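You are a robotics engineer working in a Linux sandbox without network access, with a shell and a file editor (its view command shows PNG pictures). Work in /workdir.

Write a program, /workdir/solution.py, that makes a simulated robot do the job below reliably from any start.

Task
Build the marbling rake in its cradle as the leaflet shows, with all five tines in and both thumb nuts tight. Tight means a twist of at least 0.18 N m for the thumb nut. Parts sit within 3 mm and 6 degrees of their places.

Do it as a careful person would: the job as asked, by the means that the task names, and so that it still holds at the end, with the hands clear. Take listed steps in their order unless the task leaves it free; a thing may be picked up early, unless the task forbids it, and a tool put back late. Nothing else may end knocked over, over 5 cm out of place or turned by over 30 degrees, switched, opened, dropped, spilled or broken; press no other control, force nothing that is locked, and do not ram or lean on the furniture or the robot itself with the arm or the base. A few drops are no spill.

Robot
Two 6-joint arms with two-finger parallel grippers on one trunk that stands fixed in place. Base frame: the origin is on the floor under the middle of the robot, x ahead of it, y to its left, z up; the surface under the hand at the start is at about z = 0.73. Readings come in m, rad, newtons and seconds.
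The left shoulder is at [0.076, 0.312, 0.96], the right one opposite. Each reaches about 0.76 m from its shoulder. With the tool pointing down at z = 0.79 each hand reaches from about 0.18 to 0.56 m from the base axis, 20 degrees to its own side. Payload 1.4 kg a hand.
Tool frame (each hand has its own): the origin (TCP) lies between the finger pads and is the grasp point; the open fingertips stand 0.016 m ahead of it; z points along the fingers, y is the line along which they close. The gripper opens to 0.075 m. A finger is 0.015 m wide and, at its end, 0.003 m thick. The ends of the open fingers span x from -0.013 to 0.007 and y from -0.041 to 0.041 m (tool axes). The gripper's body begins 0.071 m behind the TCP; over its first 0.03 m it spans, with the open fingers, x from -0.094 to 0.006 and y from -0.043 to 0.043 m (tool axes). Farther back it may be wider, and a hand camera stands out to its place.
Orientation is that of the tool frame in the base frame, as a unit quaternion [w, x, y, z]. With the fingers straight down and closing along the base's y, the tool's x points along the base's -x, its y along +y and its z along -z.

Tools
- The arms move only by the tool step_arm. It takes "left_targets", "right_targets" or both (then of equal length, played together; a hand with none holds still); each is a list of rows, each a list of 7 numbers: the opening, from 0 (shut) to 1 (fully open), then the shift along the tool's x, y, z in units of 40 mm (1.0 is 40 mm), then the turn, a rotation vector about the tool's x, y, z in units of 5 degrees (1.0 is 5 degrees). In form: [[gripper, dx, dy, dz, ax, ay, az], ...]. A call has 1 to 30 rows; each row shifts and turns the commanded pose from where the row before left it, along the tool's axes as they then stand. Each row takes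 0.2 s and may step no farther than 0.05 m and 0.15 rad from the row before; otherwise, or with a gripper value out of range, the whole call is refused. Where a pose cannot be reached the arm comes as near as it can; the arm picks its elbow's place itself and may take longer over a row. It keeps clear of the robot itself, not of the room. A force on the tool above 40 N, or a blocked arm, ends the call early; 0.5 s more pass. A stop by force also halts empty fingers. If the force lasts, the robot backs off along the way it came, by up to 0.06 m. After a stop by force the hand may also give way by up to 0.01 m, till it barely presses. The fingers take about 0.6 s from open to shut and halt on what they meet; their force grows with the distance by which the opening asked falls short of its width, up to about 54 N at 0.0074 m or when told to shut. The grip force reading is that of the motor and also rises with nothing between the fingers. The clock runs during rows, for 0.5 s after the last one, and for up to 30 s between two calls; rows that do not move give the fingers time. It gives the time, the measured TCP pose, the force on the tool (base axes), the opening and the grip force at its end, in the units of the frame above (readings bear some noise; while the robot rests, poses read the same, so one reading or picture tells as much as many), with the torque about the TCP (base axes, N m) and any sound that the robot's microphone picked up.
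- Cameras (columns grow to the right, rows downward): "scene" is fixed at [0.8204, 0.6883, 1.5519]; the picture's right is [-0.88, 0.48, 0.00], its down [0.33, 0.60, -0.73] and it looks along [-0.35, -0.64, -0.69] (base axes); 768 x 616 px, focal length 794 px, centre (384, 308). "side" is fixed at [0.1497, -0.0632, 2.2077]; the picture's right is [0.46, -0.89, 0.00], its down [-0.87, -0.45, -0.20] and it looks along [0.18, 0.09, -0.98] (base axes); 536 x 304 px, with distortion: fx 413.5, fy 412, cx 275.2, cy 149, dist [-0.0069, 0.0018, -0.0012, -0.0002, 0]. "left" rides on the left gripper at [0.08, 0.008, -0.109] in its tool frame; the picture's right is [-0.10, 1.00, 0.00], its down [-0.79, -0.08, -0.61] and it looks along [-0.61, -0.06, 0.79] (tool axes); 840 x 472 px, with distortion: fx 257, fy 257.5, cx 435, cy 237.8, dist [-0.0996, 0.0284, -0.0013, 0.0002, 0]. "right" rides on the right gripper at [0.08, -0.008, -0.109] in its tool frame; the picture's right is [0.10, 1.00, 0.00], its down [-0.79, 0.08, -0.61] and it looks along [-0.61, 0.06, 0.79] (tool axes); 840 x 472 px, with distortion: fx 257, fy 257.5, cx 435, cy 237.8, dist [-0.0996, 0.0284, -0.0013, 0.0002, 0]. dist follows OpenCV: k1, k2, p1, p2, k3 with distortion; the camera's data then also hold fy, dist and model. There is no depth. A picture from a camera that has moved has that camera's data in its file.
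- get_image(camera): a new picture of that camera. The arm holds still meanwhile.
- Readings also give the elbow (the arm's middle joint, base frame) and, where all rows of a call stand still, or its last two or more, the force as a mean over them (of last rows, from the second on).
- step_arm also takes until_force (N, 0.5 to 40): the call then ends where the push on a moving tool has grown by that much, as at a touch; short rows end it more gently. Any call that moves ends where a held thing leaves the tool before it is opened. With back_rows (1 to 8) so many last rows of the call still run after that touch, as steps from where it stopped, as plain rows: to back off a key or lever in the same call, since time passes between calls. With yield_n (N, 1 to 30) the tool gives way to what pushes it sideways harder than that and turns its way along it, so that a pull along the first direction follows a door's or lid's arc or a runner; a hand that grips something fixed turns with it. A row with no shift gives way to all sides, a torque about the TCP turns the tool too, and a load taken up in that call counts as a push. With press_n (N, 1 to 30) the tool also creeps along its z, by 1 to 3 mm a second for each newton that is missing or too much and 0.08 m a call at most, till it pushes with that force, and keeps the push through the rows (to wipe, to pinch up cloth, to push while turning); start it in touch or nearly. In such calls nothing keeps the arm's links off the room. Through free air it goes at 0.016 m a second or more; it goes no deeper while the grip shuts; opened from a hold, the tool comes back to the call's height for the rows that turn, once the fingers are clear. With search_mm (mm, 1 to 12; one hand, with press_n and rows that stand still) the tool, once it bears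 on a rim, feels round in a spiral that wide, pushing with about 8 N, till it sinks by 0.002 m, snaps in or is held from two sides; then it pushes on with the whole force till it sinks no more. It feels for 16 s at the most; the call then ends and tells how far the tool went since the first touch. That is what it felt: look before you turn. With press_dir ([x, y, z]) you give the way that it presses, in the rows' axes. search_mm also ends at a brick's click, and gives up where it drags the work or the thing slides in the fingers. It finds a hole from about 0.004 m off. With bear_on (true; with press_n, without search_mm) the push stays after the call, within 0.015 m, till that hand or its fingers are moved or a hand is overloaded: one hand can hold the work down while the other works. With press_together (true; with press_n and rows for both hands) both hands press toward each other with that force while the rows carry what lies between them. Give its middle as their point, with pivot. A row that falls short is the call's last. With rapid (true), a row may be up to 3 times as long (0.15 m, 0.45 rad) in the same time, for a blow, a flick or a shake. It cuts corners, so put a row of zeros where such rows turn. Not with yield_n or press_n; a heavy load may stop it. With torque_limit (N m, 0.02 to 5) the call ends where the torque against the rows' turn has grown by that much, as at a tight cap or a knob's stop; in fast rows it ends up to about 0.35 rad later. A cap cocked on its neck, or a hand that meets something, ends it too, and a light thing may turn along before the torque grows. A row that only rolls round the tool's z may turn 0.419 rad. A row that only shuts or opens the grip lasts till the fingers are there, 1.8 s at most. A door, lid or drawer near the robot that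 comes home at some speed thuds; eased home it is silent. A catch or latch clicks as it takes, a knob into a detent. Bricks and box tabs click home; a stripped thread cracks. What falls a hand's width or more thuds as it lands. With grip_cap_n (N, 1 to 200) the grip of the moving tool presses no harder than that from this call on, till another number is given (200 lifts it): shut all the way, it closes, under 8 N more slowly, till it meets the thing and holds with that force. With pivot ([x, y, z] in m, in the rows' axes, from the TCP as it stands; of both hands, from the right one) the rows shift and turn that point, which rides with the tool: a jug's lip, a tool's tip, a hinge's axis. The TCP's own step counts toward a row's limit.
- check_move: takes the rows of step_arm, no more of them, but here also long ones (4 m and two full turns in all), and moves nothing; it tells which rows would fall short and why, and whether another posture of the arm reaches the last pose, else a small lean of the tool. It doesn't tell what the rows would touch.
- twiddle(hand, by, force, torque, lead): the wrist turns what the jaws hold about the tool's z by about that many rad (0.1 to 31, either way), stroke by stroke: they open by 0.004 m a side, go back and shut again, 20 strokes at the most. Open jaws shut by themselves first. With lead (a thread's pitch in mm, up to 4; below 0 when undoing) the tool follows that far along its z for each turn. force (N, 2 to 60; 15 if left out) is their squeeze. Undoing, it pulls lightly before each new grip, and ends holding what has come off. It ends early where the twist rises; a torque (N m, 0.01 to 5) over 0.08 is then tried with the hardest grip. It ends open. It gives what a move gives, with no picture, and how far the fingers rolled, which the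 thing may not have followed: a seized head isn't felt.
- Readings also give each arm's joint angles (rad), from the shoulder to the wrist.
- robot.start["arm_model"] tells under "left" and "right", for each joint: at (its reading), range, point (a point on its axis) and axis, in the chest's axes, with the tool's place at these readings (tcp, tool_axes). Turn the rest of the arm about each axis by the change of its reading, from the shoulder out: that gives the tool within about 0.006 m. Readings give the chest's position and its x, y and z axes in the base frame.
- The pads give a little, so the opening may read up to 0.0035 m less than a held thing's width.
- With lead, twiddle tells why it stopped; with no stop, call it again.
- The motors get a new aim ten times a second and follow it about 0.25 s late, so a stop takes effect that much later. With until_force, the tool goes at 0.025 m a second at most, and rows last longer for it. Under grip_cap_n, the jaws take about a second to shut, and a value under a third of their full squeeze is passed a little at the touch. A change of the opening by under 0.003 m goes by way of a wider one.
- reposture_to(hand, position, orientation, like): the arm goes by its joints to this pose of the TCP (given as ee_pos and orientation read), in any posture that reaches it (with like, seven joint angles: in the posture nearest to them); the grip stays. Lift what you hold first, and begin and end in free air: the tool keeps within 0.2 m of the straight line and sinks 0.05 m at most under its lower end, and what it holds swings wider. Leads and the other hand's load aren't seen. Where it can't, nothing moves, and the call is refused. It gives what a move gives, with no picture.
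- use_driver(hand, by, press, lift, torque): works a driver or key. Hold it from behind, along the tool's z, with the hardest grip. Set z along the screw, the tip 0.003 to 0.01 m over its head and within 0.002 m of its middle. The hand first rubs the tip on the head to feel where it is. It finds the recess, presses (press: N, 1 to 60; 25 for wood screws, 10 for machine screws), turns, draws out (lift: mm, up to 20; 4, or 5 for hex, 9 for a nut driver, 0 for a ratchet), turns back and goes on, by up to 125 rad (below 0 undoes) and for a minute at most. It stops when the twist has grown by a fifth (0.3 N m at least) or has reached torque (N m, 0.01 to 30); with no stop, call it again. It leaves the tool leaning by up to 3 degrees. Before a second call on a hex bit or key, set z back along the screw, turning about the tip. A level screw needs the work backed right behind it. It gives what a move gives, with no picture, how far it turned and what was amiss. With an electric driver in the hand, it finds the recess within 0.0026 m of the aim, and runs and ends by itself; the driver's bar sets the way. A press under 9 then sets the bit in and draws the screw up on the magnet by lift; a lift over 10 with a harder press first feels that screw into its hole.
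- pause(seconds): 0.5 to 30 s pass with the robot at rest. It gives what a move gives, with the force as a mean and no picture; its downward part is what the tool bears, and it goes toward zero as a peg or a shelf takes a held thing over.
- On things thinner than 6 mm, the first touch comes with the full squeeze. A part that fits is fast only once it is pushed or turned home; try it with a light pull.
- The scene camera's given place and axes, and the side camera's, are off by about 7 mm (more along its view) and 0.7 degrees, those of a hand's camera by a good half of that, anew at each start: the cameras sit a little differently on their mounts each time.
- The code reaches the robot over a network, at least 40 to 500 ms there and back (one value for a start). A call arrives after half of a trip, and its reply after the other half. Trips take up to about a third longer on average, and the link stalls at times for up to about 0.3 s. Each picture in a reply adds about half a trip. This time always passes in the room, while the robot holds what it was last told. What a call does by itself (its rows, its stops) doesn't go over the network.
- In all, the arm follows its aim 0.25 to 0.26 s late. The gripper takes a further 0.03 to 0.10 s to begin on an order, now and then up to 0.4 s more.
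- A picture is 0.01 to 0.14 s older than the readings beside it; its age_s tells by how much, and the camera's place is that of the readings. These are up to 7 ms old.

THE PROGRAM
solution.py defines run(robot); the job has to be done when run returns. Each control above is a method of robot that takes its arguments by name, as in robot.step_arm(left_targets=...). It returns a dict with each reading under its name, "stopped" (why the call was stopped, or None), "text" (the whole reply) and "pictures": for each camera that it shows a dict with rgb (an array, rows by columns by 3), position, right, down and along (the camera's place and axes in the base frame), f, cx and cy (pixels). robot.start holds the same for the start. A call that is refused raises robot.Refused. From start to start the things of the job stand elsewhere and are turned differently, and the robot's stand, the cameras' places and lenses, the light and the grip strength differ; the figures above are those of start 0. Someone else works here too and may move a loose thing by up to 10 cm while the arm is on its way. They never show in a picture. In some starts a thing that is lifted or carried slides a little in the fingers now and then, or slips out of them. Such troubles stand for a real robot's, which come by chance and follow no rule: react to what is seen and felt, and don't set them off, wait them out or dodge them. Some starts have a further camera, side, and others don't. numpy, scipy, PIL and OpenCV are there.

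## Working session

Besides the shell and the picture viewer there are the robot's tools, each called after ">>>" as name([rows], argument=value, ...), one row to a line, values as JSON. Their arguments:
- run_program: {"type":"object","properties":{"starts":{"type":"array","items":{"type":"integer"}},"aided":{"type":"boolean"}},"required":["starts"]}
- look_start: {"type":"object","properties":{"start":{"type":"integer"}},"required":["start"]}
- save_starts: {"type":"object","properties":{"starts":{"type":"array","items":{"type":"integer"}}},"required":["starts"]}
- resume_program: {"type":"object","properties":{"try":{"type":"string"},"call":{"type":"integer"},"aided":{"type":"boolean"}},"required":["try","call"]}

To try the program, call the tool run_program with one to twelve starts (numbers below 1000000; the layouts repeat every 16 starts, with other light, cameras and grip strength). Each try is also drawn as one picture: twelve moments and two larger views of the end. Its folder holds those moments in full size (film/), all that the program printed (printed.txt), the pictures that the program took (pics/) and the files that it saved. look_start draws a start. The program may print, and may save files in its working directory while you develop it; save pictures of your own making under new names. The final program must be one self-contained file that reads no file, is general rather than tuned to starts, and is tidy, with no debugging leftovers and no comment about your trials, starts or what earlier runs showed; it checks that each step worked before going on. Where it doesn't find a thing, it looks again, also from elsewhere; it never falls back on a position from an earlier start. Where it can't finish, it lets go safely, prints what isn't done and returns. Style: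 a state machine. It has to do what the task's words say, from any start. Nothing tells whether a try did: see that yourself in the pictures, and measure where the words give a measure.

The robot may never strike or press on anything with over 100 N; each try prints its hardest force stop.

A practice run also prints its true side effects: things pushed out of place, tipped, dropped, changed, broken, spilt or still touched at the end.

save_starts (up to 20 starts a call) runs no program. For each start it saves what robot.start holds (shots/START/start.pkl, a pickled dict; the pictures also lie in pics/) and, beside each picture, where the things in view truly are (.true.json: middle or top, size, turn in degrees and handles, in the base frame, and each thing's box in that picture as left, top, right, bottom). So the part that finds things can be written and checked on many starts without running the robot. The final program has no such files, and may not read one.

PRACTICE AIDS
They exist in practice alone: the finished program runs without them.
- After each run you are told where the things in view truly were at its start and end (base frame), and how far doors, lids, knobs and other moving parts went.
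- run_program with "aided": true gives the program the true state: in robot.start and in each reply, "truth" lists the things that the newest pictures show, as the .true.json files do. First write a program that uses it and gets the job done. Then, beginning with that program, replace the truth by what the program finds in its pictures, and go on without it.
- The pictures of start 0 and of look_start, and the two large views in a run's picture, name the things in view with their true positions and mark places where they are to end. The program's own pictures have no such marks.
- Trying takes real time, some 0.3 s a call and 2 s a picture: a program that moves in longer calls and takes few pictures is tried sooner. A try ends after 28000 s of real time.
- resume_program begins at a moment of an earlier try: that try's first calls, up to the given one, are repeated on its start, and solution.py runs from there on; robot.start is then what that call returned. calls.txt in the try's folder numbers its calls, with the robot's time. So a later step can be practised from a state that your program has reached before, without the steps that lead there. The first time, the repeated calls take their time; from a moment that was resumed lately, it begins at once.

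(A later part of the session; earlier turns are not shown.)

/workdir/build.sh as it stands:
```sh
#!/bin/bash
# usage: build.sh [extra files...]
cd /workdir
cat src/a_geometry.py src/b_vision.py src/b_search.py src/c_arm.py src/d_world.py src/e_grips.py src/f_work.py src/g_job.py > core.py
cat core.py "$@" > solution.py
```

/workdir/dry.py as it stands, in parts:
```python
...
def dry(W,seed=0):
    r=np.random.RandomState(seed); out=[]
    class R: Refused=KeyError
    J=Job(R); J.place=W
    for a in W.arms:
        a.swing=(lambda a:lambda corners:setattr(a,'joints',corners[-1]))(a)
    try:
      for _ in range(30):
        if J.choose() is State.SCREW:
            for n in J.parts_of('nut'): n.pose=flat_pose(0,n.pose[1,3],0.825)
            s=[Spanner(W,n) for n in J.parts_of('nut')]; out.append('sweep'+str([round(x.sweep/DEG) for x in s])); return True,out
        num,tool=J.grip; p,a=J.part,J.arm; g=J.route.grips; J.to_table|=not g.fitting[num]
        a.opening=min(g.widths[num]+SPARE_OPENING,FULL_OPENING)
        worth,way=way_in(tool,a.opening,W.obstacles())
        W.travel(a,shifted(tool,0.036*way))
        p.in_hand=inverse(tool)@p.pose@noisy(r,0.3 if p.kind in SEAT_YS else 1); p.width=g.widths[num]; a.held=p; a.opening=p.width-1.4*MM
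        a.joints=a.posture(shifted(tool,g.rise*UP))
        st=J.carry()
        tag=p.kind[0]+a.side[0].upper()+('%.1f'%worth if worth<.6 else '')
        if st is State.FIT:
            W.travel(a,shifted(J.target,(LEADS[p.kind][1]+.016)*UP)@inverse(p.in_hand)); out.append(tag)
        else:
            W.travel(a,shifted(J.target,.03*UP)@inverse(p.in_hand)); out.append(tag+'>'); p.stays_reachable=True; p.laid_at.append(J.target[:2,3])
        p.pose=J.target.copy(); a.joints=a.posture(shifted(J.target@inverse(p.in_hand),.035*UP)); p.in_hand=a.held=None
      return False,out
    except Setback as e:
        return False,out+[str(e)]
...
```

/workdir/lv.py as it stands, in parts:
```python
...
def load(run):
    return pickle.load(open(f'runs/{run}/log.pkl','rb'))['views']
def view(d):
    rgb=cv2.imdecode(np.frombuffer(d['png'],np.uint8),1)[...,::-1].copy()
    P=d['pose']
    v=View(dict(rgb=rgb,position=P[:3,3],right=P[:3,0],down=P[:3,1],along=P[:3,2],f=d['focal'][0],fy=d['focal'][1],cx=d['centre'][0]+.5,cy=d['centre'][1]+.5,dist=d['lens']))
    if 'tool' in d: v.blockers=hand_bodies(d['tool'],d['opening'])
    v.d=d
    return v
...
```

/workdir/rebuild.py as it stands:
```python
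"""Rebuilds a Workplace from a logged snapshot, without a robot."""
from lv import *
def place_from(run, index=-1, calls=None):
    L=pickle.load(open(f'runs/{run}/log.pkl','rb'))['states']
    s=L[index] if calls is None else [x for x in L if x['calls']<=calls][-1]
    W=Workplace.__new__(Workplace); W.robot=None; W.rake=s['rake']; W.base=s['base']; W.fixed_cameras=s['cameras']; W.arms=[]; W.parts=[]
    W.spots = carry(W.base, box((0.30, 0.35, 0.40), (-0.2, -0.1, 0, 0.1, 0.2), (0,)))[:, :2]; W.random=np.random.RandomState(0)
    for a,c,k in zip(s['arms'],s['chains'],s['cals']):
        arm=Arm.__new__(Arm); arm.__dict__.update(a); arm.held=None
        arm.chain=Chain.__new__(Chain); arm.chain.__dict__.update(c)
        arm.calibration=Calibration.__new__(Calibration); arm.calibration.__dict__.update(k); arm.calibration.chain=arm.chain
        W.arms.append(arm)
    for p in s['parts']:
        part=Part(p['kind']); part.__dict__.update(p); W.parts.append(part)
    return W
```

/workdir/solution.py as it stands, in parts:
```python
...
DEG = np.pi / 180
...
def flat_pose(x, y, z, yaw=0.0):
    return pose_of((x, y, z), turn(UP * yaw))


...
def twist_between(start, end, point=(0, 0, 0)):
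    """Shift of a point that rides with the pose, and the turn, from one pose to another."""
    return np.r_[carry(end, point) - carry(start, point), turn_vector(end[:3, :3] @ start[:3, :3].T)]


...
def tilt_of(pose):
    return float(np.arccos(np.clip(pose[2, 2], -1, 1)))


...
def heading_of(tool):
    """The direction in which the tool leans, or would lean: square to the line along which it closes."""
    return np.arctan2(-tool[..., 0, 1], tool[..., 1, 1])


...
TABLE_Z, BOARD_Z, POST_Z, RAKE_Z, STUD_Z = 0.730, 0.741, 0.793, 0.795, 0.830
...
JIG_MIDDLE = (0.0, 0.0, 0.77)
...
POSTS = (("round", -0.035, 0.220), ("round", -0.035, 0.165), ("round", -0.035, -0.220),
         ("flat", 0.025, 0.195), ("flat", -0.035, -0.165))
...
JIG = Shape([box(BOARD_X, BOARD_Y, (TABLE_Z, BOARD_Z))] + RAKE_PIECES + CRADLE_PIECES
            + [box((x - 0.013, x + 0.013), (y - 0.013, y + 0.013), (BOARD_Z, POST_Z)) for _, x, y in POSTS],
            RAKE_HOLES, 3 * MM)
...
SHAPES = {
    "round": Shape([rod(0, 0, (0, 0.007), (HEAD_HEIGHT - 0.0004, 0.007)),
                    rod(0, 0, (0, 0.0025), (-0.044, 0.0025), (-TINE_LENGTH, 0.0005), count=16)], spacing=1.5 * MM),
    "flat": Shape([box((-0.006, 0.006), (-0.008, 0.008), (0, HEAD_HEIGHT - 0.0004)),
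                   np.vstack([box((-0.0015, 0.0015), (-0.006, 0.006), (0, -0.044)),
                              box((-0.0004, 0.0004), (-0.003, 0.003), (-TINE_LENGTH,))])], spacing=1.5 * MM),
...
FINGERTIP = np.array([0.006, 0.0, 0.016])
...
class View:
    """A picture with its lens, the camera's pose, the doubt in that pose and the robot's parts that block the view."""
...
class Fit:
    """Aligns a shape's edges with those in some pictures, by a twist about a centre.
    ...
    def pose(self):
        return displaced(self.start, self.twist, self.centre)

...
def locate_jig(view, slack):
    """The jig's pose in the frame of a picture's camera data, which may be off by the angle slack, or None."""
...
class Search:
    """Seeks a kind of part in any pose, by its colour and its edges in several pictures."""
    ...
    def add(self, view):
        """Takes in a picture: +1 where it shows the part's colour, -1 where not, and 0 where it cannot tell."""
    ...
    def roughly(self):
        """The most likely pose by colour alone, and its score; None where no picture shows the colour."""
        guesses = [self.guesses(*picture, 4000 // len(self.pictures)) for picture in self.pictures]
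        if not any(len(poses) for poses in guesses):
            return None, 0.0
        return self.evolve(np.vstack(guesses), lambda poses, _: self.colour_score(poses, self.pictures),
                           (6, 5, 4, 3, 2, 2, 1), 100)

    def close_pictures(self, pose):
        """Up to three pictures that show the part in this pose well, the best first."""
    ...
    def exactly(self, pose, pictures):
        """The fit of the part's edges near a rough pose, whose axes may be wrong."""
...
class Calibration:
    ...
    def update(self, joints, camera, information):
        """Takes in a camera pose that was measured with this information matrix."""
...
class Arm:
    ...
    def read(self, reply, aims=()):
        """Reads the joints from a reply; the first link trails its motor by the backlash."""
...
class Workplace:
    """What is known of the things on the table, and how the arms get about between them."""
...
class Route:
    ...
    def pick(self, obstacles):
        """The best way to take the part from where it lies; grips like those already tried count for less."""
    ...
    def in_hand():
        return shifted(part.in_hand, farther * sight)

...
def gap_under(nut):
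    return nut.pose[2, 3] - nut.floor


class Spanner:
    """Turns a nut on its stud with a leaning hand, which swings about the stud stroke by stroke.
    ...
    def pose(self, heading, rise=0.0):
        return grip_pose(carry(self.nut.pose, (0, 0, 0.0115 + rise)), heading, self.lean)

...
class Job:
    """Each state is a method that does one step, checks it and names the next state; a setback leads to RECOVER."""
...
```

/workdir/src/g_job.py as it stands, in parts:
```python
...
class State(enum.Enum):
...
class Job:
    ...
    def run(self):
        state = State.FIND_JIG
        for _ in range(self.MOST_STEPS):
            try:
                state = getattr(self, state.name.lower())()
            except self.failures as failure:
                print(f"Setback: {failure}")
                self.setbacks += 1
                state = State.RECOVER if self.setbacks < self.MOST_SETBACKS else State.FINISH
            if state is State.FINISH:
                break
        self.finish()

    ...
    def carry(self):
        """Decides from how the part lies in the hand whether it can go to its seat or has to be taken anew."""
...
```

```bash
cd /workdir && cat > lint.py <<'EOF'
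import ast,builtins,symtable,sys,collections,re
src=open(sys.argv[1]).read(); tree=ast.parse(src)
top=symtable.symtable(src,'s','exec')
defined={s.get_name() for s in top.get_symbols() if s.is_assigned() or s.is_imported() or s.is_namespace()}|set(dir(builtins))
def walk(t):
    for s in t.get_symbols():
        if s.is_global() and s.is_referenced() and s.get_name() not in defined: print('undefined',s.get_name(),t.get_name())
        if t.get_type()=='function' and s.is_local() and not s.is_referenced() and not s.get_name().startswith(('_','.')):
            if not any(s.get_name() in [x.get_name() for x in c.get_symbols()] for c in t.get_children()): print('unused local',s.get_name(),t.get_name())
    for c in t.get_children(): walk(c)
walk(top)
loads=collections.Counter(); stores=set()
for n in ast.walk(tree):
    if isinstance(n,ast.Name) and isinstance(n.ctx,ast.Load): loads[n.id]+=1
    if isinstance(n,ast.Attribute):
        if isinstance(n.ctx,ast.Load): loads[n.attr]+=1
        else: stores.add(n.attr)
    if isinstance(n,(ast.FunctionDef,ast.ClassDef)): stores.add(n.name)
for n in ast.walk(tree):
    if isinstance(n,(ast.Module,ast.ClassDef)):
        for b in n.body:
            for t in getattr(b,'targets',[])+([b.target] if isinstance(b,ast.AnnAssign) else []):
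                stores|={x.id for x in ast.walk(t) if isinstance(x,ast.Name)}
stores|={s.get_name() for s in top.get_symbols() if s.is_imported()}
print('never read:',sorted(s for s in stores if not loads[s]))
import numpy as np, cv2, scipy.spatial.transform as T, itertools, contextlib, enum, typing
known=set()
for o in (np,np.ndarray,np.linalg,np.random,np.random.RandomState,np.maximum,cv2,T.Rotation,itertools,contextlib,enum,typing,list,dict,str): known|=set(dir(o))
print('attributes never set:',sorted({n.attr for n in ast.walk(tree) if isinstance(n,ast.Attribute)}-stores-known))
EOF
python lint.py solution.py
cat > exp/dev.py <<'EOF'


# ---- dev only
import pickle, traceback, sys, time as _time, copy
np.set_printoptions(suppress=True, linewidth=250, precision=2)
LOG = {'views': [], 'states': []}
CALLS = []
CALL_LIMIT, TIME_LIMIT, Job.MOST_SETBACKS = 1300, 3900, 9
def keep(tag, view, arm=None, **more):
    ok, enc = cv2.imencode('.png', view.rgb[..., ::-1])
    d = dict(tag=tag, png=enc.tobytes(), pose=view.pose.copy(), focal=view.focal, centre=view.centre, lens=view.lens, doubt=view.doubt,
             placed=view.placed, call=len(CALLS), **more)
    if arm is not None:
        d.update(side=arm.side, tool=arm.tool, opening=arm.opening, joints=arm.joints.copy(), aim=arm.aim.copy(),
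                 state=arm.calibration.state.copy(), mount=arm.calibration.mount.copy(),
                 held=None if arm.held is None else (arm.held.kind, arm.held.in_hand.copy()))
    LOG['views'].append(d)
    return len(LOG['views']) - 1
def save():
    pickle.dump(LOG, open('log.pkl', 'wb'))
def mm(x): return np.round(np.asarray(x) * 1000, 1)
def snapshot(job, state):
    W = job.place
    if W is None or state not in ('CHOOSE', 'SCREW', 'INSPECT', 'RECOVER', 'SEEK'): return
    skip = ('chain', 'calibration', 'held', 'robot', 'first_view', 'reply')
    LOG['states'].append(copy.deepcopy(dict(state=state, calls=len(CALLS), rake=W.rake, base=W.base, cameras=W.fixed_cameras,
        arms=[dict({k: v for k, v in a.__dict__.items() if k not in skip}, reply={k: v for k, v in a.reply.items() if k not in ('pictures', 'truth', 'text')}) for a in W.arms],
        chains=[a.chain.__dict__ for a in W.arms], cals=[{k: v for k, v in a.calibration.__dict__.items() if k != 'chain'} for a in W.arms],
        parts=[{k: v for k, v in p.__dict__.items() if k != 'shape'} for p in W.parts])))
def _state(name):
    f = getattr(Job, name.lower())
    def g(self):
        snapshot(self, name)
        print('==', name, self.part and self.part.name, 'c%d' % len(CALLS), 't%.0f' % (_time.time() - T0))
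        if name == 'TAKE':
            t = self.pick.tool
            print('   plan worth=%.2f' % self.pick.worth, self.pick.arm.side, 'g', self.pick.number, 'heading', round(heading_of(t) / DEG), 'lean', round(np.arccos(-t[2, 2]) / DEG), 'side', round(np.arcsin(t[2, 1]) / DEG), 'fitting', self.route.grips.fitting[self.pick.number])
        try:
            return f(self)
        except (ValueError, cv2.error):
            print(traceback.format_exc()); raise
    setattr(Job, name.lower(), g)
for _s in State: _state(_s.name)
_refine = Fit.refine
def _refine2(self, *a, **k):
    r = _refine(self, *a, **k)
    for v in self.views:
        v.__dict__.setdefault('last', {})[id(self.shape)] = self
    return r
Fit.refine = _refine2
_look = Workplace.look
def _look2(self, arm):
    before = arm.tool
    h = None if arm.held is None else arm.held.in_hand.copy()
    v = _look(self, arm)
    who = sys._getframe(1).f_code.co_name
    k = keep(who, v, arm, parts=[(p.kind, None if p.pose is None else p.pose.copy()) for p in self.parts])
    extra = '' if arm.held is None else 'held %.2f %s at %s' % (arm.held.support, mm(twist_between(h, arm.held.in_hand)), mm(arm.held.pose[:3, 3]))
    print(k, arm.side[0], who, 'c%d' % len(CALLS), '%.2f' % v.last[id(JIG)].support, '' if v.placed else 'UNPLACED', mm(twist_between(before, arm.tool, FINGERTIP)[:3]), extra)
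    if who == 'let_down':
        f = sys._getframe(1).f_locals
        print('   down to=%.1f off=%s' % (f['height'] * 1000, mm(f['heights']())))
    return v
Workplace.look = _look2
_fixed = Workplace.fixed_views
def _fixed2(self):
    vs = _fixed(self)
    for v in vs: keep('fixed', v, parts=[(p.kind, None if p.pose is None else p.pose.copy()) for p in self.parts])
    return vs
Workplace.fixed_views = _fixed2
_measure = Workplace.measure
def _measure2(self, part, view, prior=None):
    before = part.pose.copy()
    r = _measure(self, part, view, prior)
    print('     measure', part.kind, '%.2f/%d' % (part.support, view.last[id(part.shape)].count), mm(twist_between(before, part.pose)), 'at', mm(part.pose[:3, 3]))
    return r
Workplace.measure = _measure2
_exactly = Search.exactly
def _exactly2(self, pose, pictures):
    fit = _exactly(self, pose, pictures)
    print('   exact', self.kind, mm(fit.pose[:3, 3]), 'tilt', round(tilt_of(fit.pose) / DEG), '%.2f/%d' % (fit.support, fit.count), 'n', len(pictures))
    return fit
Search.exactly = _exactly2
_torques = Spanner.torques
def _torques2(self, step, span):
    for t in _torques(self, step, span):
        print('%s%.2f' % ('b' if step > 0 else '', t), end=' ')
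        yield t
Spanner.torques = _torques2
_stroke = Spanner.stroke
def _stroke2(self, angle):
    _stroke(self, angle)
    print('   stroke', self.stud, round(angle / DEG), 'gap', mm(gap_under(self.nut)), 'tight' * self.nut.tight, 'jammed' * self.nut.jammed)
Spanner.stroke = _stroke2
class Spy:
    def __init__(self, robot):
        self._r = robot; self.start = robot.start; self.Refused = robot.Refused
    def __getattr__(self, name):
        f = getattr(self._r, name)
        def g(**kw):
            r = f(**kw)
            CALLS.append(name)
            if r.get('stopped'): print('   STOP', name, r['stopped'])
            if 'out of reach' in r.get('text', ''): print('   SHORT', [l for l in r['text'].split('\n') if 'out of reach' in l])
            if len(CALLS) > CALL_LIMIT or _time.time() - T0 > TIME_LIMIT: raise RuntimeError('dev limit')
            for key in r:
                if 'sound' in key and r[key]: print('   SOUND', r[key])
            return r
        return g
def main(robot):
    Job(robot).run()
def run(robot):
    global T0
    T0 = _time.time()
    out = sys.stdout
    sys.stdout = open('dev.txt', 'w', buffering=1)
    err = ''
    try:
        main(Spy(robot))
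    except Exception:
        err = traceback.format_exc()
        print(err)
    sys.stdout.close(); sys.stdout = out
    save()
    print(''.join(l[:150] for l in open('dev.txt') if l.startswith(('Setback', 'Not done', 'The ')) or 'SOUND' in l)[-500:], err[-300:], 'calls', len(CALLS), 'time %.0f' % (_time.time() - T0))
EOF
sed -i 's/part=Part(p\[.kind.\]); part.__dict__.update(p)/part=Part(p["kind"]); part.__dict__.update(p); part.tried_grips=p.get("failed_grips",part.tried_grips)/' rebuild.py
sed -i 's/num,tool=J.grip; p,a=J.part,J.arm;/num,tool=J.pick.number,J.pick.tool; p,a=J.part,J.pick.arm;/' dry.py
(python dry.py 024_start34 024_start38 024_start40 > /tmp/d1.txt 2>&1 &) ; python dry.py 024_start43 024_start47 024_start32 ; sleep 15; cat /tmp/d1.txt; cat exp/drop.py
```

```text
unused local x rod
unused local y rod
unused local count rod
unused local side finger_shape
unused local opening hand_bodies
unused local image look_up
unused local ignored lying_parts
unused local tools __init__
unused local centre __init__
unused local obstacles __init__
unused local kinds parts_of
unused local taken open_steps
unused local slack find_jig
unused local jig find_jig
never read: ['__init__', 'choose', 'find_jig', 'inspect', 'lay_down', 'recover', 'screw', 'seek', 'slacken', 'take']
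attributes never set: ['Refused', 'equations', 'get_image', 'neighbors', 'reposture_to', 'simplices', 'step_arm']
024_start43 OK  103,142,-156 -44,-62,0 157,-139,0 | rL rL rR fL fR hL> hR nL nR0.5 sweep[90, 110] 55s
024_start47 OK  121,16,154 -30,5,1 -131,2,2 | rL rL rR fL fR hR0.4> hR nL nR sweep[110, 110] 45s
024_start32 OK  153,154,5 -45,-82,0 -85,301,2 | rL rL rR fL fR hL0.3 nL nR sweep[110, 110] 47s
024_start34 OK  110,0,179 -67,-68,0 31,35,4 | nL0.0> rL rL rR fL fR hR nL nR sweep[110, 110] 49s
024_start38 OK  74,-125,-92 -83,187,0 -97,-7,21 | rL rL rR fL fR hR> hR nL nR sweep[100, 110] 49s

# ---- dev only: opens the fingers in mid-carry, to practise the recovery
CALL_LIMIT, TIME_LIMIT, Job.MOST_SETBACKS = 520, 1900, 12
SAB = dict(armed=False)
_getattr = Spy.__getattr__
def _getattr2(self, name):
    g = _getattr(self, name)
    if name != 'step_arm' or not SAB['armed']: return g
    def h(**kw):
        SAB['armed'] = False
        key = [k for k in kw if k.endswith('targets')][0]
        rows = kw[key]; k = SAB['random'].randint(1, len(rows) + 1)
        r = g(**{key: rows[:k]})
        w = min(1.0, r[key.split('_')[0] + '_width'] / 0.075 + 0.15)
        g(**{key: [[w, 0, 0, 0, 0, 0, 0]] * 4})
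        r = dict(g(**{key: [[0, 0, 0, 0, 0, 0, 0]] * 2}))
        print('   DROPPED at row', k, 'of', len(rows), r[key.split('_')[0] + '_ee_pos'])
        r['stopped'] = 'dropped on purpose'
        return r
    return h
Spy.__getattr__ = _getattr2
class DropJob(Job):
    def open_steps(self):
        while self.todo:
            part, seat = self.todo[0]
            if seat_of(self.place, part) is None: return [(part, seat)]
            print('   REFITTED', part.kind); self.todo.pop(0)
        raise RuntimeError('dev limit: all done')
    def nut_to_move(self): return None
    def seek(self):
        state = Job.seek(self)
        if not hasattr(self, 'todo'):
            r = SAB['random']; P = self.place.parts
            pairs = lambda ks, kind: [(P[k], s) for k, s in zip(ks, seats_for(kind))]
            tines = [pairs((0, 1, 2), 'round')[r.randint(3)], pairs((3, 4), 'flat')[r.randint(2)]][::r.choice((1, -1))]
            nut = P[6 + r.randint(2)]
            self.todo = tines + [(nut, seats_for('nut')[int(nut.pose[1, 3] < 0)]), (P[5], seats_for('handle')[0])]
            if r.rand() < 0.4: self.todo = self.todo[:2] + self.todo[:1:-1]
            self.dropped = []
        return state
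    def carry(self):
        state = Job.carry(self)
        if self.part not in self.dropped:
            self.dropped.append(self.part); SAB['armed'] = True
        elif self.part.kind == 'handle' and state is State.FIT:
            raise RuntimeError('dev limit: handle in hand again')
        return state
def main(robot):
    SAB['random'] = np.random.RandomState(int(abs(np.sum(robot.start['pictures']['scene']['rgb'][::7, ::7].astype(int)))) % 100000)
    DropJob(robot).run()
```

```bash
cd /workdir && cat /tmp/d1.txt && python - <<'EOF'
p='/workdir/src/g_job.py'; s=open(p).read()
a='''        state = State.FIND_JIG
        for _ in range(self.MOST_STEPS):
            try:
                state = getattr(self, state.name.lower())()
'''
b='''        steps = {State.FIND_JIG: self.find_jig, State.CALIBRATE: self.calibrate, State.SEEK: self.seek,
                 State.CHOOSE: self.choose, State.TAKE: self.take, State.CARRY: self.carry,
                 State.LAY_DOWN: self.lay_down, State.FIT: self.fit, State.SCREW: self.screw,
                 State.SLACKEN: self.slacken, State.INSPECT: self.inspect, State.RECOVER: self.recover}
        state = State.FIND_JIG
        for _ in range(self.MOST_STEPS):
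            try:
                state = steps[state]()
'''
assert a in s
open(p,'w').write(s.replace(a,b))
EOF
./build.sh; python lint.py solution.py | tail -2
cat > t33.py <<'EOF'
# offline: jig finding with each camera, and the search, on saved starts
import pickle,glob,time,numpy as np
from solution import *
for d in sorted(glob.glob('shots/*/start.pkl'))[:6]:
    S=pickle.load(open(d,'rb')); out=[]
    for n,p in S['pictures'].items():
        j=locate_jig(View(p),0.06 if n in('left','right') else 0.015)
        out.append((n,None if j is None else np.round(carry(j,JIG_MIDDLE),3).tolist()))
    print(d,out)
from lv import load,view
ds=load('026_start52'); vs=[view(d) for d in ds[:10]]
things=[(SHAPES[k],flat_pose(x,y,POST_Z)) for k,x,y in POSTS]
for kind in ('handle','nut'):
    s=Search(kind,things)
    for v in vs: s.add(v)
    pose,score=s.roughly(); f=s.exactly(pose,s.close_pictures(pose)); print(kind,score,f.pose[:3,3],f.support,f.count)
EOF
python t33.py
```

```text
024_start34 OK  110,0,179 -67,-68,0 31,35,4 | nL0.0> rL rL rR fL fR hR nL nR sweep[110, 110] 49s
024_start38 OK  74,-125,-92 -83,187,0 -97,-7,21 | rL rL rR fL fR hR> hR nL nR sweep[100, 110] 49s
024_start40 OK  -107,-77,178 -117,49,0 -121,-209,178 | rL rL rR fL fR hL nL nR0.4> nR sweep[110, 100] 71s
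never read: ['__init__']
attributes never set: ['Refused', 'equations', 'get_image', 'neighbors', 'reposture_to', 'simplices', 'step_arm']
shots/0/start.pkl [('scene', [0.531, -0.002, 0.775]), ('right', [0.562, -0.001, 0.771]), ('left', [0.588, 0.032, 0.763]), ('side', [0.547, -0.003, 0.774])]
shots/1/start.pkl [('scene', [0.511, -0.013, 0.784]), ('right', [0.475, 0.016, 0.792]), ('left', [0.541, 0.026, 0.766]), ('side', [0.49, 0.005, 0.768])]
shots/10/start.pkl [('scene', [0.508, -0.102, 0.76]), ('right', [0.523, -0.117, 0.767]), ('left', [0.531, -0.097, 0.783]), ('side', [0.515, -0.095, 0.771])]
shots/11/start.pkl [('scene', [0.556, 0.008, 0.766]), ('right', [0.564, 0.003, 0.773]), ('left', [0.549, -0.02, 0.794]), ('side', [0.561, -0.005, 0.773])]
shots/12/start.pkl [('scene', [0.552, 0.013, 0.757]), ('right', [0.542, -0.008, 0.746]), ('left', [0.536, 0.005, 0.769]), ('side', [0.552, 0.007, 0.768])]
shots/13/start.pkl [('scene', [0.52, -0.056, 0.761]), ('right', [0.491, -0.057, 0.76]), ('left', [0.513, -0.061, 0.794]), ('side', [0.502, -0.06, 0.77])]
handle 1.4148640926116096 [ 0.09 -0.27  0.74] 0.8626293540000916 369
nut 1.6423740365629926 [-0.06  0.12  0.74] 0.8981481194496155 108
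```

>>> run_program(starts=[64,65,66,67,71,76,77,69,72,73,78,79])

```text
start 64: the program ran to its end; ended at 1435 s after 736 calls; force stops 0; side effects: none; picture: runs/027_start64/film.png
truly, at the start (base frame, m): round tine middle [0.52, 0.22, 0.775], turned -90.0 degrees; round tine middle [0.52, 0.165, 0.775], turned -90.0 degrees; round tine middle [0.52, -0.22, 0.775], turned -90.0 degrees; flat tine middle [0.58, 0.195, 0.775], turned -90.0 degrees; flat tine middle [0.52, -0.165, 0.775], turned -90.0 degrees; handle bar middle [0.708, 0.154, 0.765], turned 96.0 degrees; thumb nut middle [0.47, 0.301, 0.738], turned 100.0 degrees; thumb nut middle [0.51, -0.082, 0.749], turned -36.0 degrees; orange poured coaster middle [0.575, -0.54, 0.734], turned -93.0 degrees; purple poured coaster middle [0.565, 0.545, 0.734], turned -86.0 degrees
truly, at the end (base frame, m): round tine middle [0.556, 0.052, 0.777], turned -122.0 degrees; round tine middle [0.556, 0.0, 0.777], turned -100.0 degrees; round tine middle [0.556, -0.052, 0.777], turned -142.0 degrees; flat tine middle [0.556, 0.026, 0.777], turned -90.0 degrees; flat tine middle [0.556, -0.026, 0.777], turned -90.0 degrees; handle bar middle [0.556, 0.0, 0.833], turned 90.0 degrees; thumb nut middle [0.556, 0.078, 0.827], turned 81.0 degrees; thumb nut middle [0.555, -0.078, 0.827], turned -89.0 degrees; purple poured coaster middle [0.565, 0.545, 0.734], turned -86.0 degrees; orange poured coaster middle [0.575, -0.54, 0.734], turned -93.0 degrees
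The rake is built and both thumb nuts are tight.

start 65: the program ran to its end; ended at 1084 s after 652 calls; force stops 0; side effects: none; picture: runs/027_start65/film.png
truly, at the start (base frame, m): round tine middle [0.47, 0.22, 0.775], turned -90.0 degrees; round tine middle [0.47, 0.165, 0.775], turned -90.0 degrees; round tine middle [0.47, -0.22, 0.775], turned -90.0 degrees; flat tine middle [0.53, 0.195, 0.775], turned -90.0 degrees; flat tine middle [0.47, -0.165, 0.775], turned -90.0 degrees; handle bar middle [0.582, 0.034, 0.765], turned 75.0 degrees; thumb nut middle [0.405, 0.202, 0.743], turned 62.0 degrees; thumb nut middle [0.653, -0.055, 0.749], turned -38.0 degrees; purple poured coaster middle [0.515, 0.545, 0.734], turned -86.0 degrees; orange poured coaster middle [0.525, -0.54, 0.734], turned -93.0 degrees
truly, at the end (base frame, m): round tine middle [0.505, 0.052, 0.777], turned -128.0 degrees; round tine middle [0.505, 0.0, 0.777], turned -80.0 degrees; round tine middle [0.505, -0.051, 0.777], turned -101.0 degrees; flat tine middle [0.505, 0.026, 0.777], turned -91.0 degrees; flat tine middle [0.505, -0.026, 0.777], turned -90.0 degrees; handle bar middle [0.506, 0.0, 0.833], turned 90.0 degrees; thumb nut middle [0.506, 0.078, 0.827], turned -105.0 degrees; thumb nut middle [0.505, -0.078, 0.827], turned -139.0 degrees; orange poured coaster middle [0.525, -0.54, 0.734], turned -93.0 degrees; purple poured coaster middle [0.515, 0.545, 0.734], turned -86.0 degrees
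The rake is built and both thumb nuts are tight.

start 66: the program ran to its end; ended at 2022 s after 1141 calls; force stops 0; side effects: none; picture: runs/027_start66/film.png
truly, at the start (base frame, m): round tine middle [0.47, 0.17, 0.775], turned -90.0 degrees; round tine middle [0.47, 0.115, 0.775], turned -90.0 degrees; round tine middle [0.47, -0.27, 0.775], turned -90.0 degrees; flat tine middle [0.53, 0.145, 0.775], turned -90.0 degrees; flat tine middle [0.47, -0.215, 0.775], turned -90.0 degrees; handle bar middle [0.615, -0.05, 0.765], turned -90.0 degrees; thumb nut middle [0.438, -0.119, 0.749], turned 86.0 degrees; thumb nut middle [0.537, -0.013, 0.749], turned -120.0 degrees; rake head middle [0.505, -0.05, 0.804], turned -90.0 degrees; purple poured coaster middle [0.515, 0.495, 0.734], turned -86.0 degrees; rake parts board middle [0.54, -0.05, 0.761], turned -90.0 degrees
truly, at the end (base frame, m): round tine middle [0.505, -0.051, 0.777], turned -56.0 degrees; round tine middle [0.506, 0.001, 0.777], turned -57.0 degrees; flat tine middle [0.505, -0.025, 0.777], turned -91.0 degrees; flat tine middle [0.505, -0.077, 0.777], turned -90.0 degrees; handle bar middle [0.505, -0.051, 0.833], turned -90.0 degrees; thumb nut middle [0.506, 0.027, 0.827], turned 6.0 degrees; thumb nut middle [0.505, -0.129, 0.827], turned 78.0 degrees; purple poured coaster middle [0.515, 0.495, 0.734], turned -86.0 degrees; orange poured coaster middle [0.525, -0.59, 0.734], turned -93.0 degrees
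Setback: the round tine does not go into its place
Setback: the round tine does not go into its place
Setback: the round tine does not go into its place
Setback: the thumb nut is not where it was
The rake is built and both thumb nuts are tight.

start 67: the program ran to its end; ended at 1252 s after 696 calls; force stops 0; side effects: none; picture: runs/027_start67/film.png
truly, at the start (base frame, m): round tine middle [0.52, 0.22, 0.775], turned -90.0 degrees; round tine middle [0.52, 0.165, 0.775], turned -90.0 degrees; round tine middle [0.52, -0.22, 0.775], turned -90.0 degrees; flat tine middle [0.58, 0.195, 0.775], turned -90.0 degrees; flat tine middle [0.52, -0.165, 0.775], turned -90.0 degrees; handle bar middle [0.583, 0.299, 0.761], turned -12.0 degrees; thumb nut middle [0.607, 0.074, 0.749], turned 97.0 degrees; thumb nut middle [0.479, 0.021, 0.749], turned -142.0 degrees; rake head middle [0.555, 0.0, 0.804], turned -90.0 degrees; purple poured coaster middle [0.565, 0.545, 0.734], turned -86.0 degrees; rake parts board middle [0.59, 0.0, 0.761], turned -90.0 degrees
truly, at the end (base frame, m): round tine middle [0.556, 0.052, 0.777], turned -57.0 degrees; round tine middle [0.556, 0.0, 0.777], turned -101.0 degrees; round tine middle [0.556, -0.052, 0.777], turned -82.0 degrees; flat tine middle [0.556, 0.026, 0.777], turned -90.0 degrees; flat tine middle [0.556, -0.026, 0.777], turned -90.0 degrees; handle bar middle [0.556, 0.0, 0.833], turned -90.0 degrees; thumb nut middle [0.555, -0.078, 0.827], turned 29.0 degrees; thumb nut middle [0.556, 0.078, 0.827], turned 163.0 degrees; orange poured coaster middle [0.575, -0.54, 0.734], turned -93.0 degrees; purple poured coaster middle [0.565, 0.545, 0.734], turned -86.0 degrees
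The rake is built and both thumb nuts are tight.

start 71: the program ran to its end; ended at 1148 s after 658 calls; force stops 0; side effects: none; picture: runs/027_start71/film.png
truly, at the start (base frame, m): round tine middle [0.47, 0.12, 0.775], turned -90.0 degrees; round tine middle [0.47, 0.065, 0.775], turned -90.0 degrees; round tine middle [0.47, -0.32, 0.775], turned -90.0 degrees; flat tine middle [0.53, 0.095, 0.775], turned -90.0 degrees; flat tine middle [0.47, -0.265, 0.775], turned -90.0 degrees; handle bar middle [0.626, -0.085, 0.765], turned -56.0 degrees; thumb nut middle [0.606, 0.168, 0.749], turned -171.0 degrees; thumb nut middle [0.402, -0.023, 0.742], turned 98.0 degrees; rake head middle [0.505, -0.1, 0.804], turned -90.0 degrees; purple poured coaster middle [0.515, 0.445, 0.734], turned -86.0 degrees; rake parts board middle [0.54, -0.1, 0.761], turned -90.0 degrees
truly, at the end (base frame, m): round tine middle [0.505, -0.048, 0.777], turned -81.0 degrees; round tine middle [0.505, -0.1, 0.777], turned -101.0 degrees; flat tine middle [0.506, -0.074, 0.777], turned -89.0 degrees; flat tine middle [0.505, -0.126, 0.777], turned -91.0 degrees; handle bar middle [0.506, -0.1, 0.833], turned -90.0 degrees; thumb nut middle [0.506, -0.022, 0.827], turned 134.0 degrees; thumb nut middle [0.505, -0.178, 0.827], turned 27.0 degrees; purple poured coaster middle [0.515, 0.445, 0.734], turned -86.0 degrees; rake head middle [0.505, -0.1, 0.804], turned -90.0 degrees; orange poured coaster middle [0.525, -0.64, 0.734], turned -93.0 degrees
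Setback: the thumb nut is not where it was
Setback: the thumb nut lies otherwise than it seemed
The rake is built and both thumb nuts are tight.

start 76: the program ran to its end; ended at 1449 s after 778 calls; force stops 0; side effects: none; picture: runs/027_start76/film.png
truly, at the start (base frame, m): round tine middle [0.52, 0.22, 0.775], turned -90.0 degrees; round tine middle [0.52, 0.165, 0.775], turned -90.0 degrees; round tine middle [0.52, -0.22, 0.775], turned -90.0 degrees; flat tine middle [0.58, 0.195, 0.775], turned -90.0 degrees; flat tine middle [0.52, -0.165, 0.775], turned -90.0 degrees; handle bar middle [0.638, -0.109, 0.765], turned -99.0 degrees; thumb nut middle [0.617, 0.137, 0.749], turned 140.0 degrees; thumb nut middle [0.555, -0.298, 0.738], turned -50.0 degrees; purple poured coaster middle [0.565, 0.545, 0.734], turned -86.0 degrees; orange poured coaster middle [0.575, -0.54, 0.734], turned -93.0 degrees
truly, at the end (base frame, m): round tine middle [0.555, 0.052, 0.777], turned -103.0 degrees; round tine middle [0.556, 0.0, 0.777], turned -54.0 degrees; round tine middle [0.556, -0.052, 0.777], turned -56.0 degrees; flat tine middle [0.556, 0.027, 0.777], turned -90.0 degrees; flat tine middle [0.556, -0.025, 0.777], turned -90.0 degrees; handle bar middle [0.556, 0.001, 0.833], turned -90.0 degrees; thumb nut middle [0.556, 0.078, 0.827], turned 105.0 degrees; thumb nut middle [0.555, -0.078, 0.827], turned -156.0 degrees; orange poured coaster middle [0.575, -0.54, 0.734], turned -93.0 degrees; purple poured coaster middle [0.565, 0.545, 0.734], turned -86.0 degrees
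The rake is built and both thumb nuts are tight.

start 77: the program ran to its end; ended at 1141 s after 667 calls; force stops 0; side effects: none; picture: runs/027_start77/film.png
truly, at the start (base frame, m): round tine middle [0.47, 0.17, 0.775], turned -90.0 degrees; round tine middle [0.47, 0.115, 0.775], turned -90.0 degrees; round tine middle [0.47, -0.27, 0.775], turned -90.0 degrees; flat tine middle [0.53, 0.145, 0.775], turned -90.0 degrees; flat tine middle [0.47, -0.215, 0.775], turned -90.0 degrees; handle bar middle [0.37, -0.088, 0.761], turned 55.0 degrees; thumb nut middle [0.562, 0.102, 0.749], turned 47.0 degrees; thumb nut middle [0.527, -0.288, 0.749], turned 120.0 degrees; purple poured coaster middle [0.515, 0.495, 0.734], turned -86.0 degrees; orange poured coaster middle [0.525, -0.59, 0.734], turned -93.0 degrees
truly, at the end (base frame, m): round tine middle [0.506, 0.002, 0.777], turned -87.0 degrees; round tine middle [0.506, -0.051, 0.777], turned -100.0 degrees; round tine middle [0.505, -0.102, 0.777], turned -143.0 degrees; flat tine middle [0.506, -0.024, 0.777], turned -91.0 degrees; flat tine middle [0.506, -0.076, 0.777], turned -91.0 degrees; handle bar middle [0.506, -0.051, 0.833], turned 90.0 degrees; thumb nut middle [0.506, 0.028, 0.827], turned 7.0 degrees; thumb nut middle [0.505, -0.128, 0.827], turned 54.0 degrees; purple poured coaster middle [0.515, 0.495, 0.734], turned -86.0 degrees; orange poured coaster middle [0.525, -0.59, 0.734], turned -93.0 degrees
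The rake is built and both thumb nuts are tight.

start 69: the program ran to its end; ended at 1209 s after 631 calls; force stops 0; side effects: none; picture: runs/027_start69/film.png
truly, at the start (base frame, m): round tine middle [0.47, 0.07, 0.775], turned -90.0 degrees; round tine middle [0.47, 0.015, 0.775], turned -90.0 degrees; round tine middle [0.47, -0.37, 0.775], turned -90.0 degrees; flat tine middle [0.53, 0.045, 0.775], turned -90.0 degrees; flat tine middle [0.47, -0.315, 0.775], turned -90.0 degrees; handle bar middle [0.604, -0.38, 0.765], turned 99.0 degrees; thumb nut middle [0.526, -0.018, 0.749], turned 50.0 degrees; thumb nut middle [0.442, -0.102, 0.749], turned 135.0 degrees; rake head middle [0.505, -0.15, 0.804], turned -90.0 degrees; purple poured coaster middle [0.515, 0.395, 0.734], turned -86.0 degrees; rake parts board middle [0.54, -0.15, 0.761], turned -90.0 degrees
truly, at the end (base frame, m): round tine middle [0.505, -0.099, 0.777], turned -102.0 degrees; round tine middle [0.505, -0.15, 0.777], turned -103.0 degrees; round tine middle [0.505, -0.203, 0.777], turned -147.0 degrees; flat tine middle [0.505, -0.125, 0.777], turned -90.0 degrees; flat tine middle [0.505, -0.177, 0.777], turned -90.0 degrees; handle bar middle [0.505, -0.151, 0.833], turned 90.0 degrees; thumb nut middle [0.505, -0.073, 0.827], turned 78.0 degrees; thumb nut middle [0.505, -0.229, 0.827], turned 59.0 degrees; purple poured coaster middle [0.515, 0.395, 0.734], turned -86.0 degrees; rake head middle [0.505, -0.151, 0.804], turned -90.0 degrees; rake parts board middle [0.54, -0.15, 0.761], turned -90.0 degrees
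The rake is built and both thumb nuts are tight.

start 72: the program ran to its end; ended at 1386 s after 670 calls; force stops 0; side effects: none; picture: runs/027_start72/film.png
truly, at the start (base frame, m): round tine middle [0.52, 0.27, 0.775], turned -90.0 degrees; round tine middle [0.52, 0.215, 0.775], turned -90.0 degrees; round tine middle [0.52, -0.17, 0.775], turned -90.0 degrees; flat tine middle [0.58, 0.245, 0.775], turned -90.0 degrees; flat tine middle [0.52, -0.115, 0.775], turned -90.0 degrees; handle bar middle [0.448, -0.027, 0.754], turned -92.0 degrees; thumb nut middle [0.438, 0.1, 0.738], turned 118.0 degrees; thumb nut middle [0.433, -0.159, 0.738], turned -137.0 degrees; rake head middle [0.555, 0.05, 0.804], turned -90.0 degrees; orange poured coaster middle [0.575, -0.49, 0.734], turned -93.0 degrees; rake parts board middle [0.59, 0.05, 0.761], turned -90.0 degrees
truly, at the end (base frame, m): round tine middle [0.556, 0.103, 0.777], turned -6.0 degrees; round tine middle [0.555, 0.051, 0.777], turned -124.0 degrees; round tine middle [0.555, -0.001, 0.777], turned -79.0 degrees; flat tine middle [0.556, 0.077, 0.777], turned -90.0 degrees; flat tine middle [0.555, 0.025, 0.777], turned -90.0 degrees; handle bar middle [0.556, 0.05, 0.833], turned -90.0 degrees; thumb nut middle [0.556, 0.129, 0.827], turned 57.0 degrees; thumb nut middle [0.555, -0.027, 0.827], turned 125.0 degrees; orange poured coaster middle [0.575, -0.49, 0.734], turned -93.0 degrees; purple poured coaster middle [0.565, 0.595, 0.734], turned -86.0 degrees
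The rake is built and both thumb nuts are tight.

start 73: the program ran to its end; ended at 1310 s after 705 calls; force stops 0; side effects: none; picture: runs/027_start73/film.png
truly, at the start (base frame, m): round tine middle [0.52, 0.22, 0.775], turned -90.0 degrees; round tine middle [0.52, 0.165, 0.775], turned -90.0 degrees; round tine middle [0.52, -0.22, 0.775], turned -90.0 degrees; flat tine middle [0.58, 0.195, 0.775], turned -90.0 degrees; flat tine middle [0.52, -0.165, 0.775], turned -90.0 degrees; handle bar middle [0.663, -0.057, 0.765], turned -107.0 degrees; thumb nut middle [0.441, 0.051, 0.738], turned 68.0 degrees; thumb nut middle [0.474, -0.055, 0.749], turned -130.0 degrees; rake head middle [0.555, 0.0, 0.804], turned -90.0 degrees; purple poured coaster middle [0.565, 0.545, 0.734], turned -86.0 degrees; rake parts board middle [0.59, 0.0, 0.761], turned -90.0 degrees
truly, at the end (base frame, m): round tine middle [0.556, 0.052, 0.777], turned -101.0 degrees; round tine middle [0.555, 0.0, 0.777], turned -101.0 degrees; round tine middle [0.555, -0.052, 0.777], turned 168.0 degrees; flat tine middle [0.556, 0.026, 0.777], turned -90.0 degrees; flat tine middle [0.556, -0.026, 0.777], turned -90.0 degrees; handle bar middle [0.555, 0.0, 0.833], turned -90.0 degrees; thumb nut middle [0.556, 0.078, 0.827], turned 10.0 degrees; thumb nut middle [0.555, -0.078, 0.827], turned 152.0 degrees; purple poured coaster middle [0.565, 0.545, 0.734], turned -86.0 degrees; orange poured coaster middle [0.575, -0.54, 0.734], turned -93.0 degrees
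Setback: the thumb nut is not where it was
The rake is built and both thumb nuts are tight.

start 78: the program ran to its end; ended at 1137 s after 628 calls; force stops 0; side effects: none; picture: runs/027_start78/film.png
truly, at the start (base frame, m): round tine middle [0.47, 0.17, 0.775], turned -90.0 degrees; round tine middle [0.47, 0.115, 0.775], turned -90.0 degrees; round tine middle [0.47, -0.27, 0.775], turned -90.0 degrees; flat tine middle [0.53, 0.145, 0.775], turned -90.0 degrees; flat tine middle [0.47, -0.215, 0.775], turned -90.0 degrees; handle bar middle [0.638, -0.293, 0.765], turned 67.0 degrees; thumb nut middle [0.482, 0.251, 0.738], turned -133.0 degrees; thumb nut middle [0.376, -0.095, 0.738], turned 89.0 degrees; purple poured coaster middle [0.515, 0.495, 0.734], turned -86.0 degrees; orange poured coaster middle [0.525, -0.59, 0.734], turned -93.0 degrees
truly, at the end (base frame, m): round tine middle [0.506, 0.002, 0.777], turned -81.0 degrees; round tine middle [0.505, -0.05, 0.777], turned -102.0 degrees; flat tine middle [0.506, -0.024, 0.777], turned -90.0 degrees; flat tine middle [0.506, -0.076, 0.777], turned -89.0 degrees; handle bar middle [0.505, -0.05, 0.833], turned 90.0 degrees; thumb nut middle [0.506, 0.028, 0.827], turned -139.0 degrees; thumb nut middle [0.505, -0.128, 0.827], turned 24.0 degrees; purple poured coaster middle [0.515, 0.495, 0.734], turned -86.0 degrees; orange poured coaster middle [0.525, -0.59, 0.734], turned -93.0 degrees
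The rake is built and both thumb nuts are tight.

start 79: the program ran to its end; ended at 1990 s after 1155 calls; force stops 0; side effects: none; picture: runs/027_start79/film.png
truly, at the start (base frame, m): round tine middle [0.52, 0.22, 0.775], turned -90.0 degrees; round tine middle [0.52, 0.165, 0.775], turned -90.0 degrees; round tine middle [0.52, -0.22, 0.775], turned -90.0 degrees; flat tine middle [0.58, 0.195, 0.775], turned -90.0 degrees; flat tine middle [0.52, -0.165, 0.775], turned -90.0 degrees; handle bar middle [0.677, 0.017, 0.765], turned -116.0 degrees; thumb nut middle [0.424, 0.002, 0.738], turned -169.0 degrees; thumb nut middle [0.525, 0.006, 0.749], turned -178.0 degrees; rake head middle [0.555, 0.0, 0.804], turned -90.0 degrees; purple poured coaster middle [0.565, 0.545, 0.734], turned -86.0 degrees; rake parts board middle [0.59, 0.0, 0.761], turned -90.0 degrees
truly, at the end (base frame, m): round tine middle [0.555, 0.053, 0.777], turned -11.0 degrees; round tine middle [0.555, 0.0, 0.777], turned -175.0 degrees; round tine middle [0.556, -0.052, 0.777], turned 99.0 degrees; flat tine middle [0.556, 0.026, 0.777], turned -90.0 degrees; flat tine middle [0.556, -0.026, 0.777], turned -90.0 degrees; handle bar middle [0.555, 0.0, 0.833], turned 91.0 degrees; thumb nut middle [0.555, -0.078, 0.827], turned -175.0 degrees; thumb nut middle [0.555, 0.078, 0.827], turned 108.0 degrees; purple poured coaster middle [0.565, 0.545, 0.734], turned -86.0 degrees; orange poured coaster middle [0.575, -0.54, 0.734], turned -93.0 degrees
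Setback: a thumb nut jammed without getting tight
Setback: a thumb nut jammed without getting tight
The rake is built and both thumb nuts are tight.
```

```bash
cd /workdir && cp solution.py old/solution_run027_clean.py && rm -rf src_v6 && cp -r src src_v6; ls runs/027_start66 ; ls runs/027_start66/pics | head -8; ls runs/027_start66/pics | wc -l; head -c 1500 runs/027_start66/calls.txt; echo; sed -n 100,110p runs/027_start66/calls.txt | cut -c1-300; cat runs/027_start66/pics/$(ls runs/027_start66/pics | grep json | sed -n 30p)
```

```text
calls.txt
film
film.png
pics
printed.txt
solution.py
000_left.json
000_left.png
000_right.json
000_right.png
000_scene.json
000_scene.png
000_side.json
000_side.png
634
1 0.3 s get_image
2 0.8 s get_image
3 5.5 s get_image
4 6.0 s get_image
5 9.3 s step_arm
6 12.4 s step_arm
7 12.8 s get_image
8 15.9 s step_arm
9 16.2 s get_image
10 19.4 s step_arm
11 19.8 s get_image
12 24.1 s step_arm
13 24.4 s get_image
14 29.2 s step_arm
15 31.3 s step_arm
16 31.7 s get_image
17 34.8 s step_arm
18 35.1 s get_image
19 38.4 s step_arm
20 38.8 s get_image
21 43.0 s step_arm
22 43.4 s get_image
23 51.0 s step_arm
24 51.3 s get_image
25 64.1 s step_arm
26 67.5 s step_arm
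27 67.9 s get_image
28 77.6 s step_arm
29 78.0 s get_image
30 84.5 s step_arm
31 84.9 s get_image
32 92.8 s step_arm
33 93.2 s get_image
34 104.2 s step_arm
35 107.0 s step_arm
36 107.4 s get_image
37 118.6 s step_arm
38 124.2 s step_arm
39 124.5 s get_image
40 145.7 s step_arm
41 151.2 s step_arm
42 156.0 s step_arm
43 156.4 s get_image
44 159.8 s step_arm
45 160.1 s get_image
46 161.7 s step_arm
47 162.1 s get_image
48 164.1 s step_arm
49 164.4 s get_image
50 166.0 s step_arm
51 167.4 s step_arm
52 167.7 s get_image
53 169.3 s step_arm
54 169.7 s get_image
55 172.1 s step_arm
56 172.4 s get_image
57 182.0 s step_arm
58 184.2 s step_arm
59 184.6 s get_image
60 187.1 s step_arm
61 187.5 s get_image
62 190.0 s step_arm
63 190.3 s get_image
64 192.2 s step_arm
65 194.3 s step_arm
66 194.7 s get_image
67 197.5 s step_arm
68 201.7 s step_arm
69 205.7 s step_arm
70 206.0 s get_image
71 208.0 s step_arm
72 208.3 s get_image
73 210.7 s step_arm
74 211.1 s get_image
75 212.6 s step_arm
76 213.0 s get
100 248.0 s get_image
101 250.0 s step_arm
102 250.3 s get_image
103 252.4 s step_arm
104 252.7 s get_image
105 254.3 s step_arm
106 255.6 s step_arm
107 256.9 s step_arm
108 258.1 s step_arm
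109 258.5 s get_image
110 260.6 s step_arm
{"position": [0.4412, -0.0525, 0.8872], "right": [-0.0705, 0.9525, 0.2962], "down": [0.6868, -0.169, 0.7069], "along": [0.7234, 0.2533, -0.6423], "f": 257.0, "cx": 435.0, "cy": 237.8, "fy": 257.5, "dist": [-0.0996, 0.0284, -0.0013, 0.0002, 0], "model": "radial", "age_s": 0.041}
```

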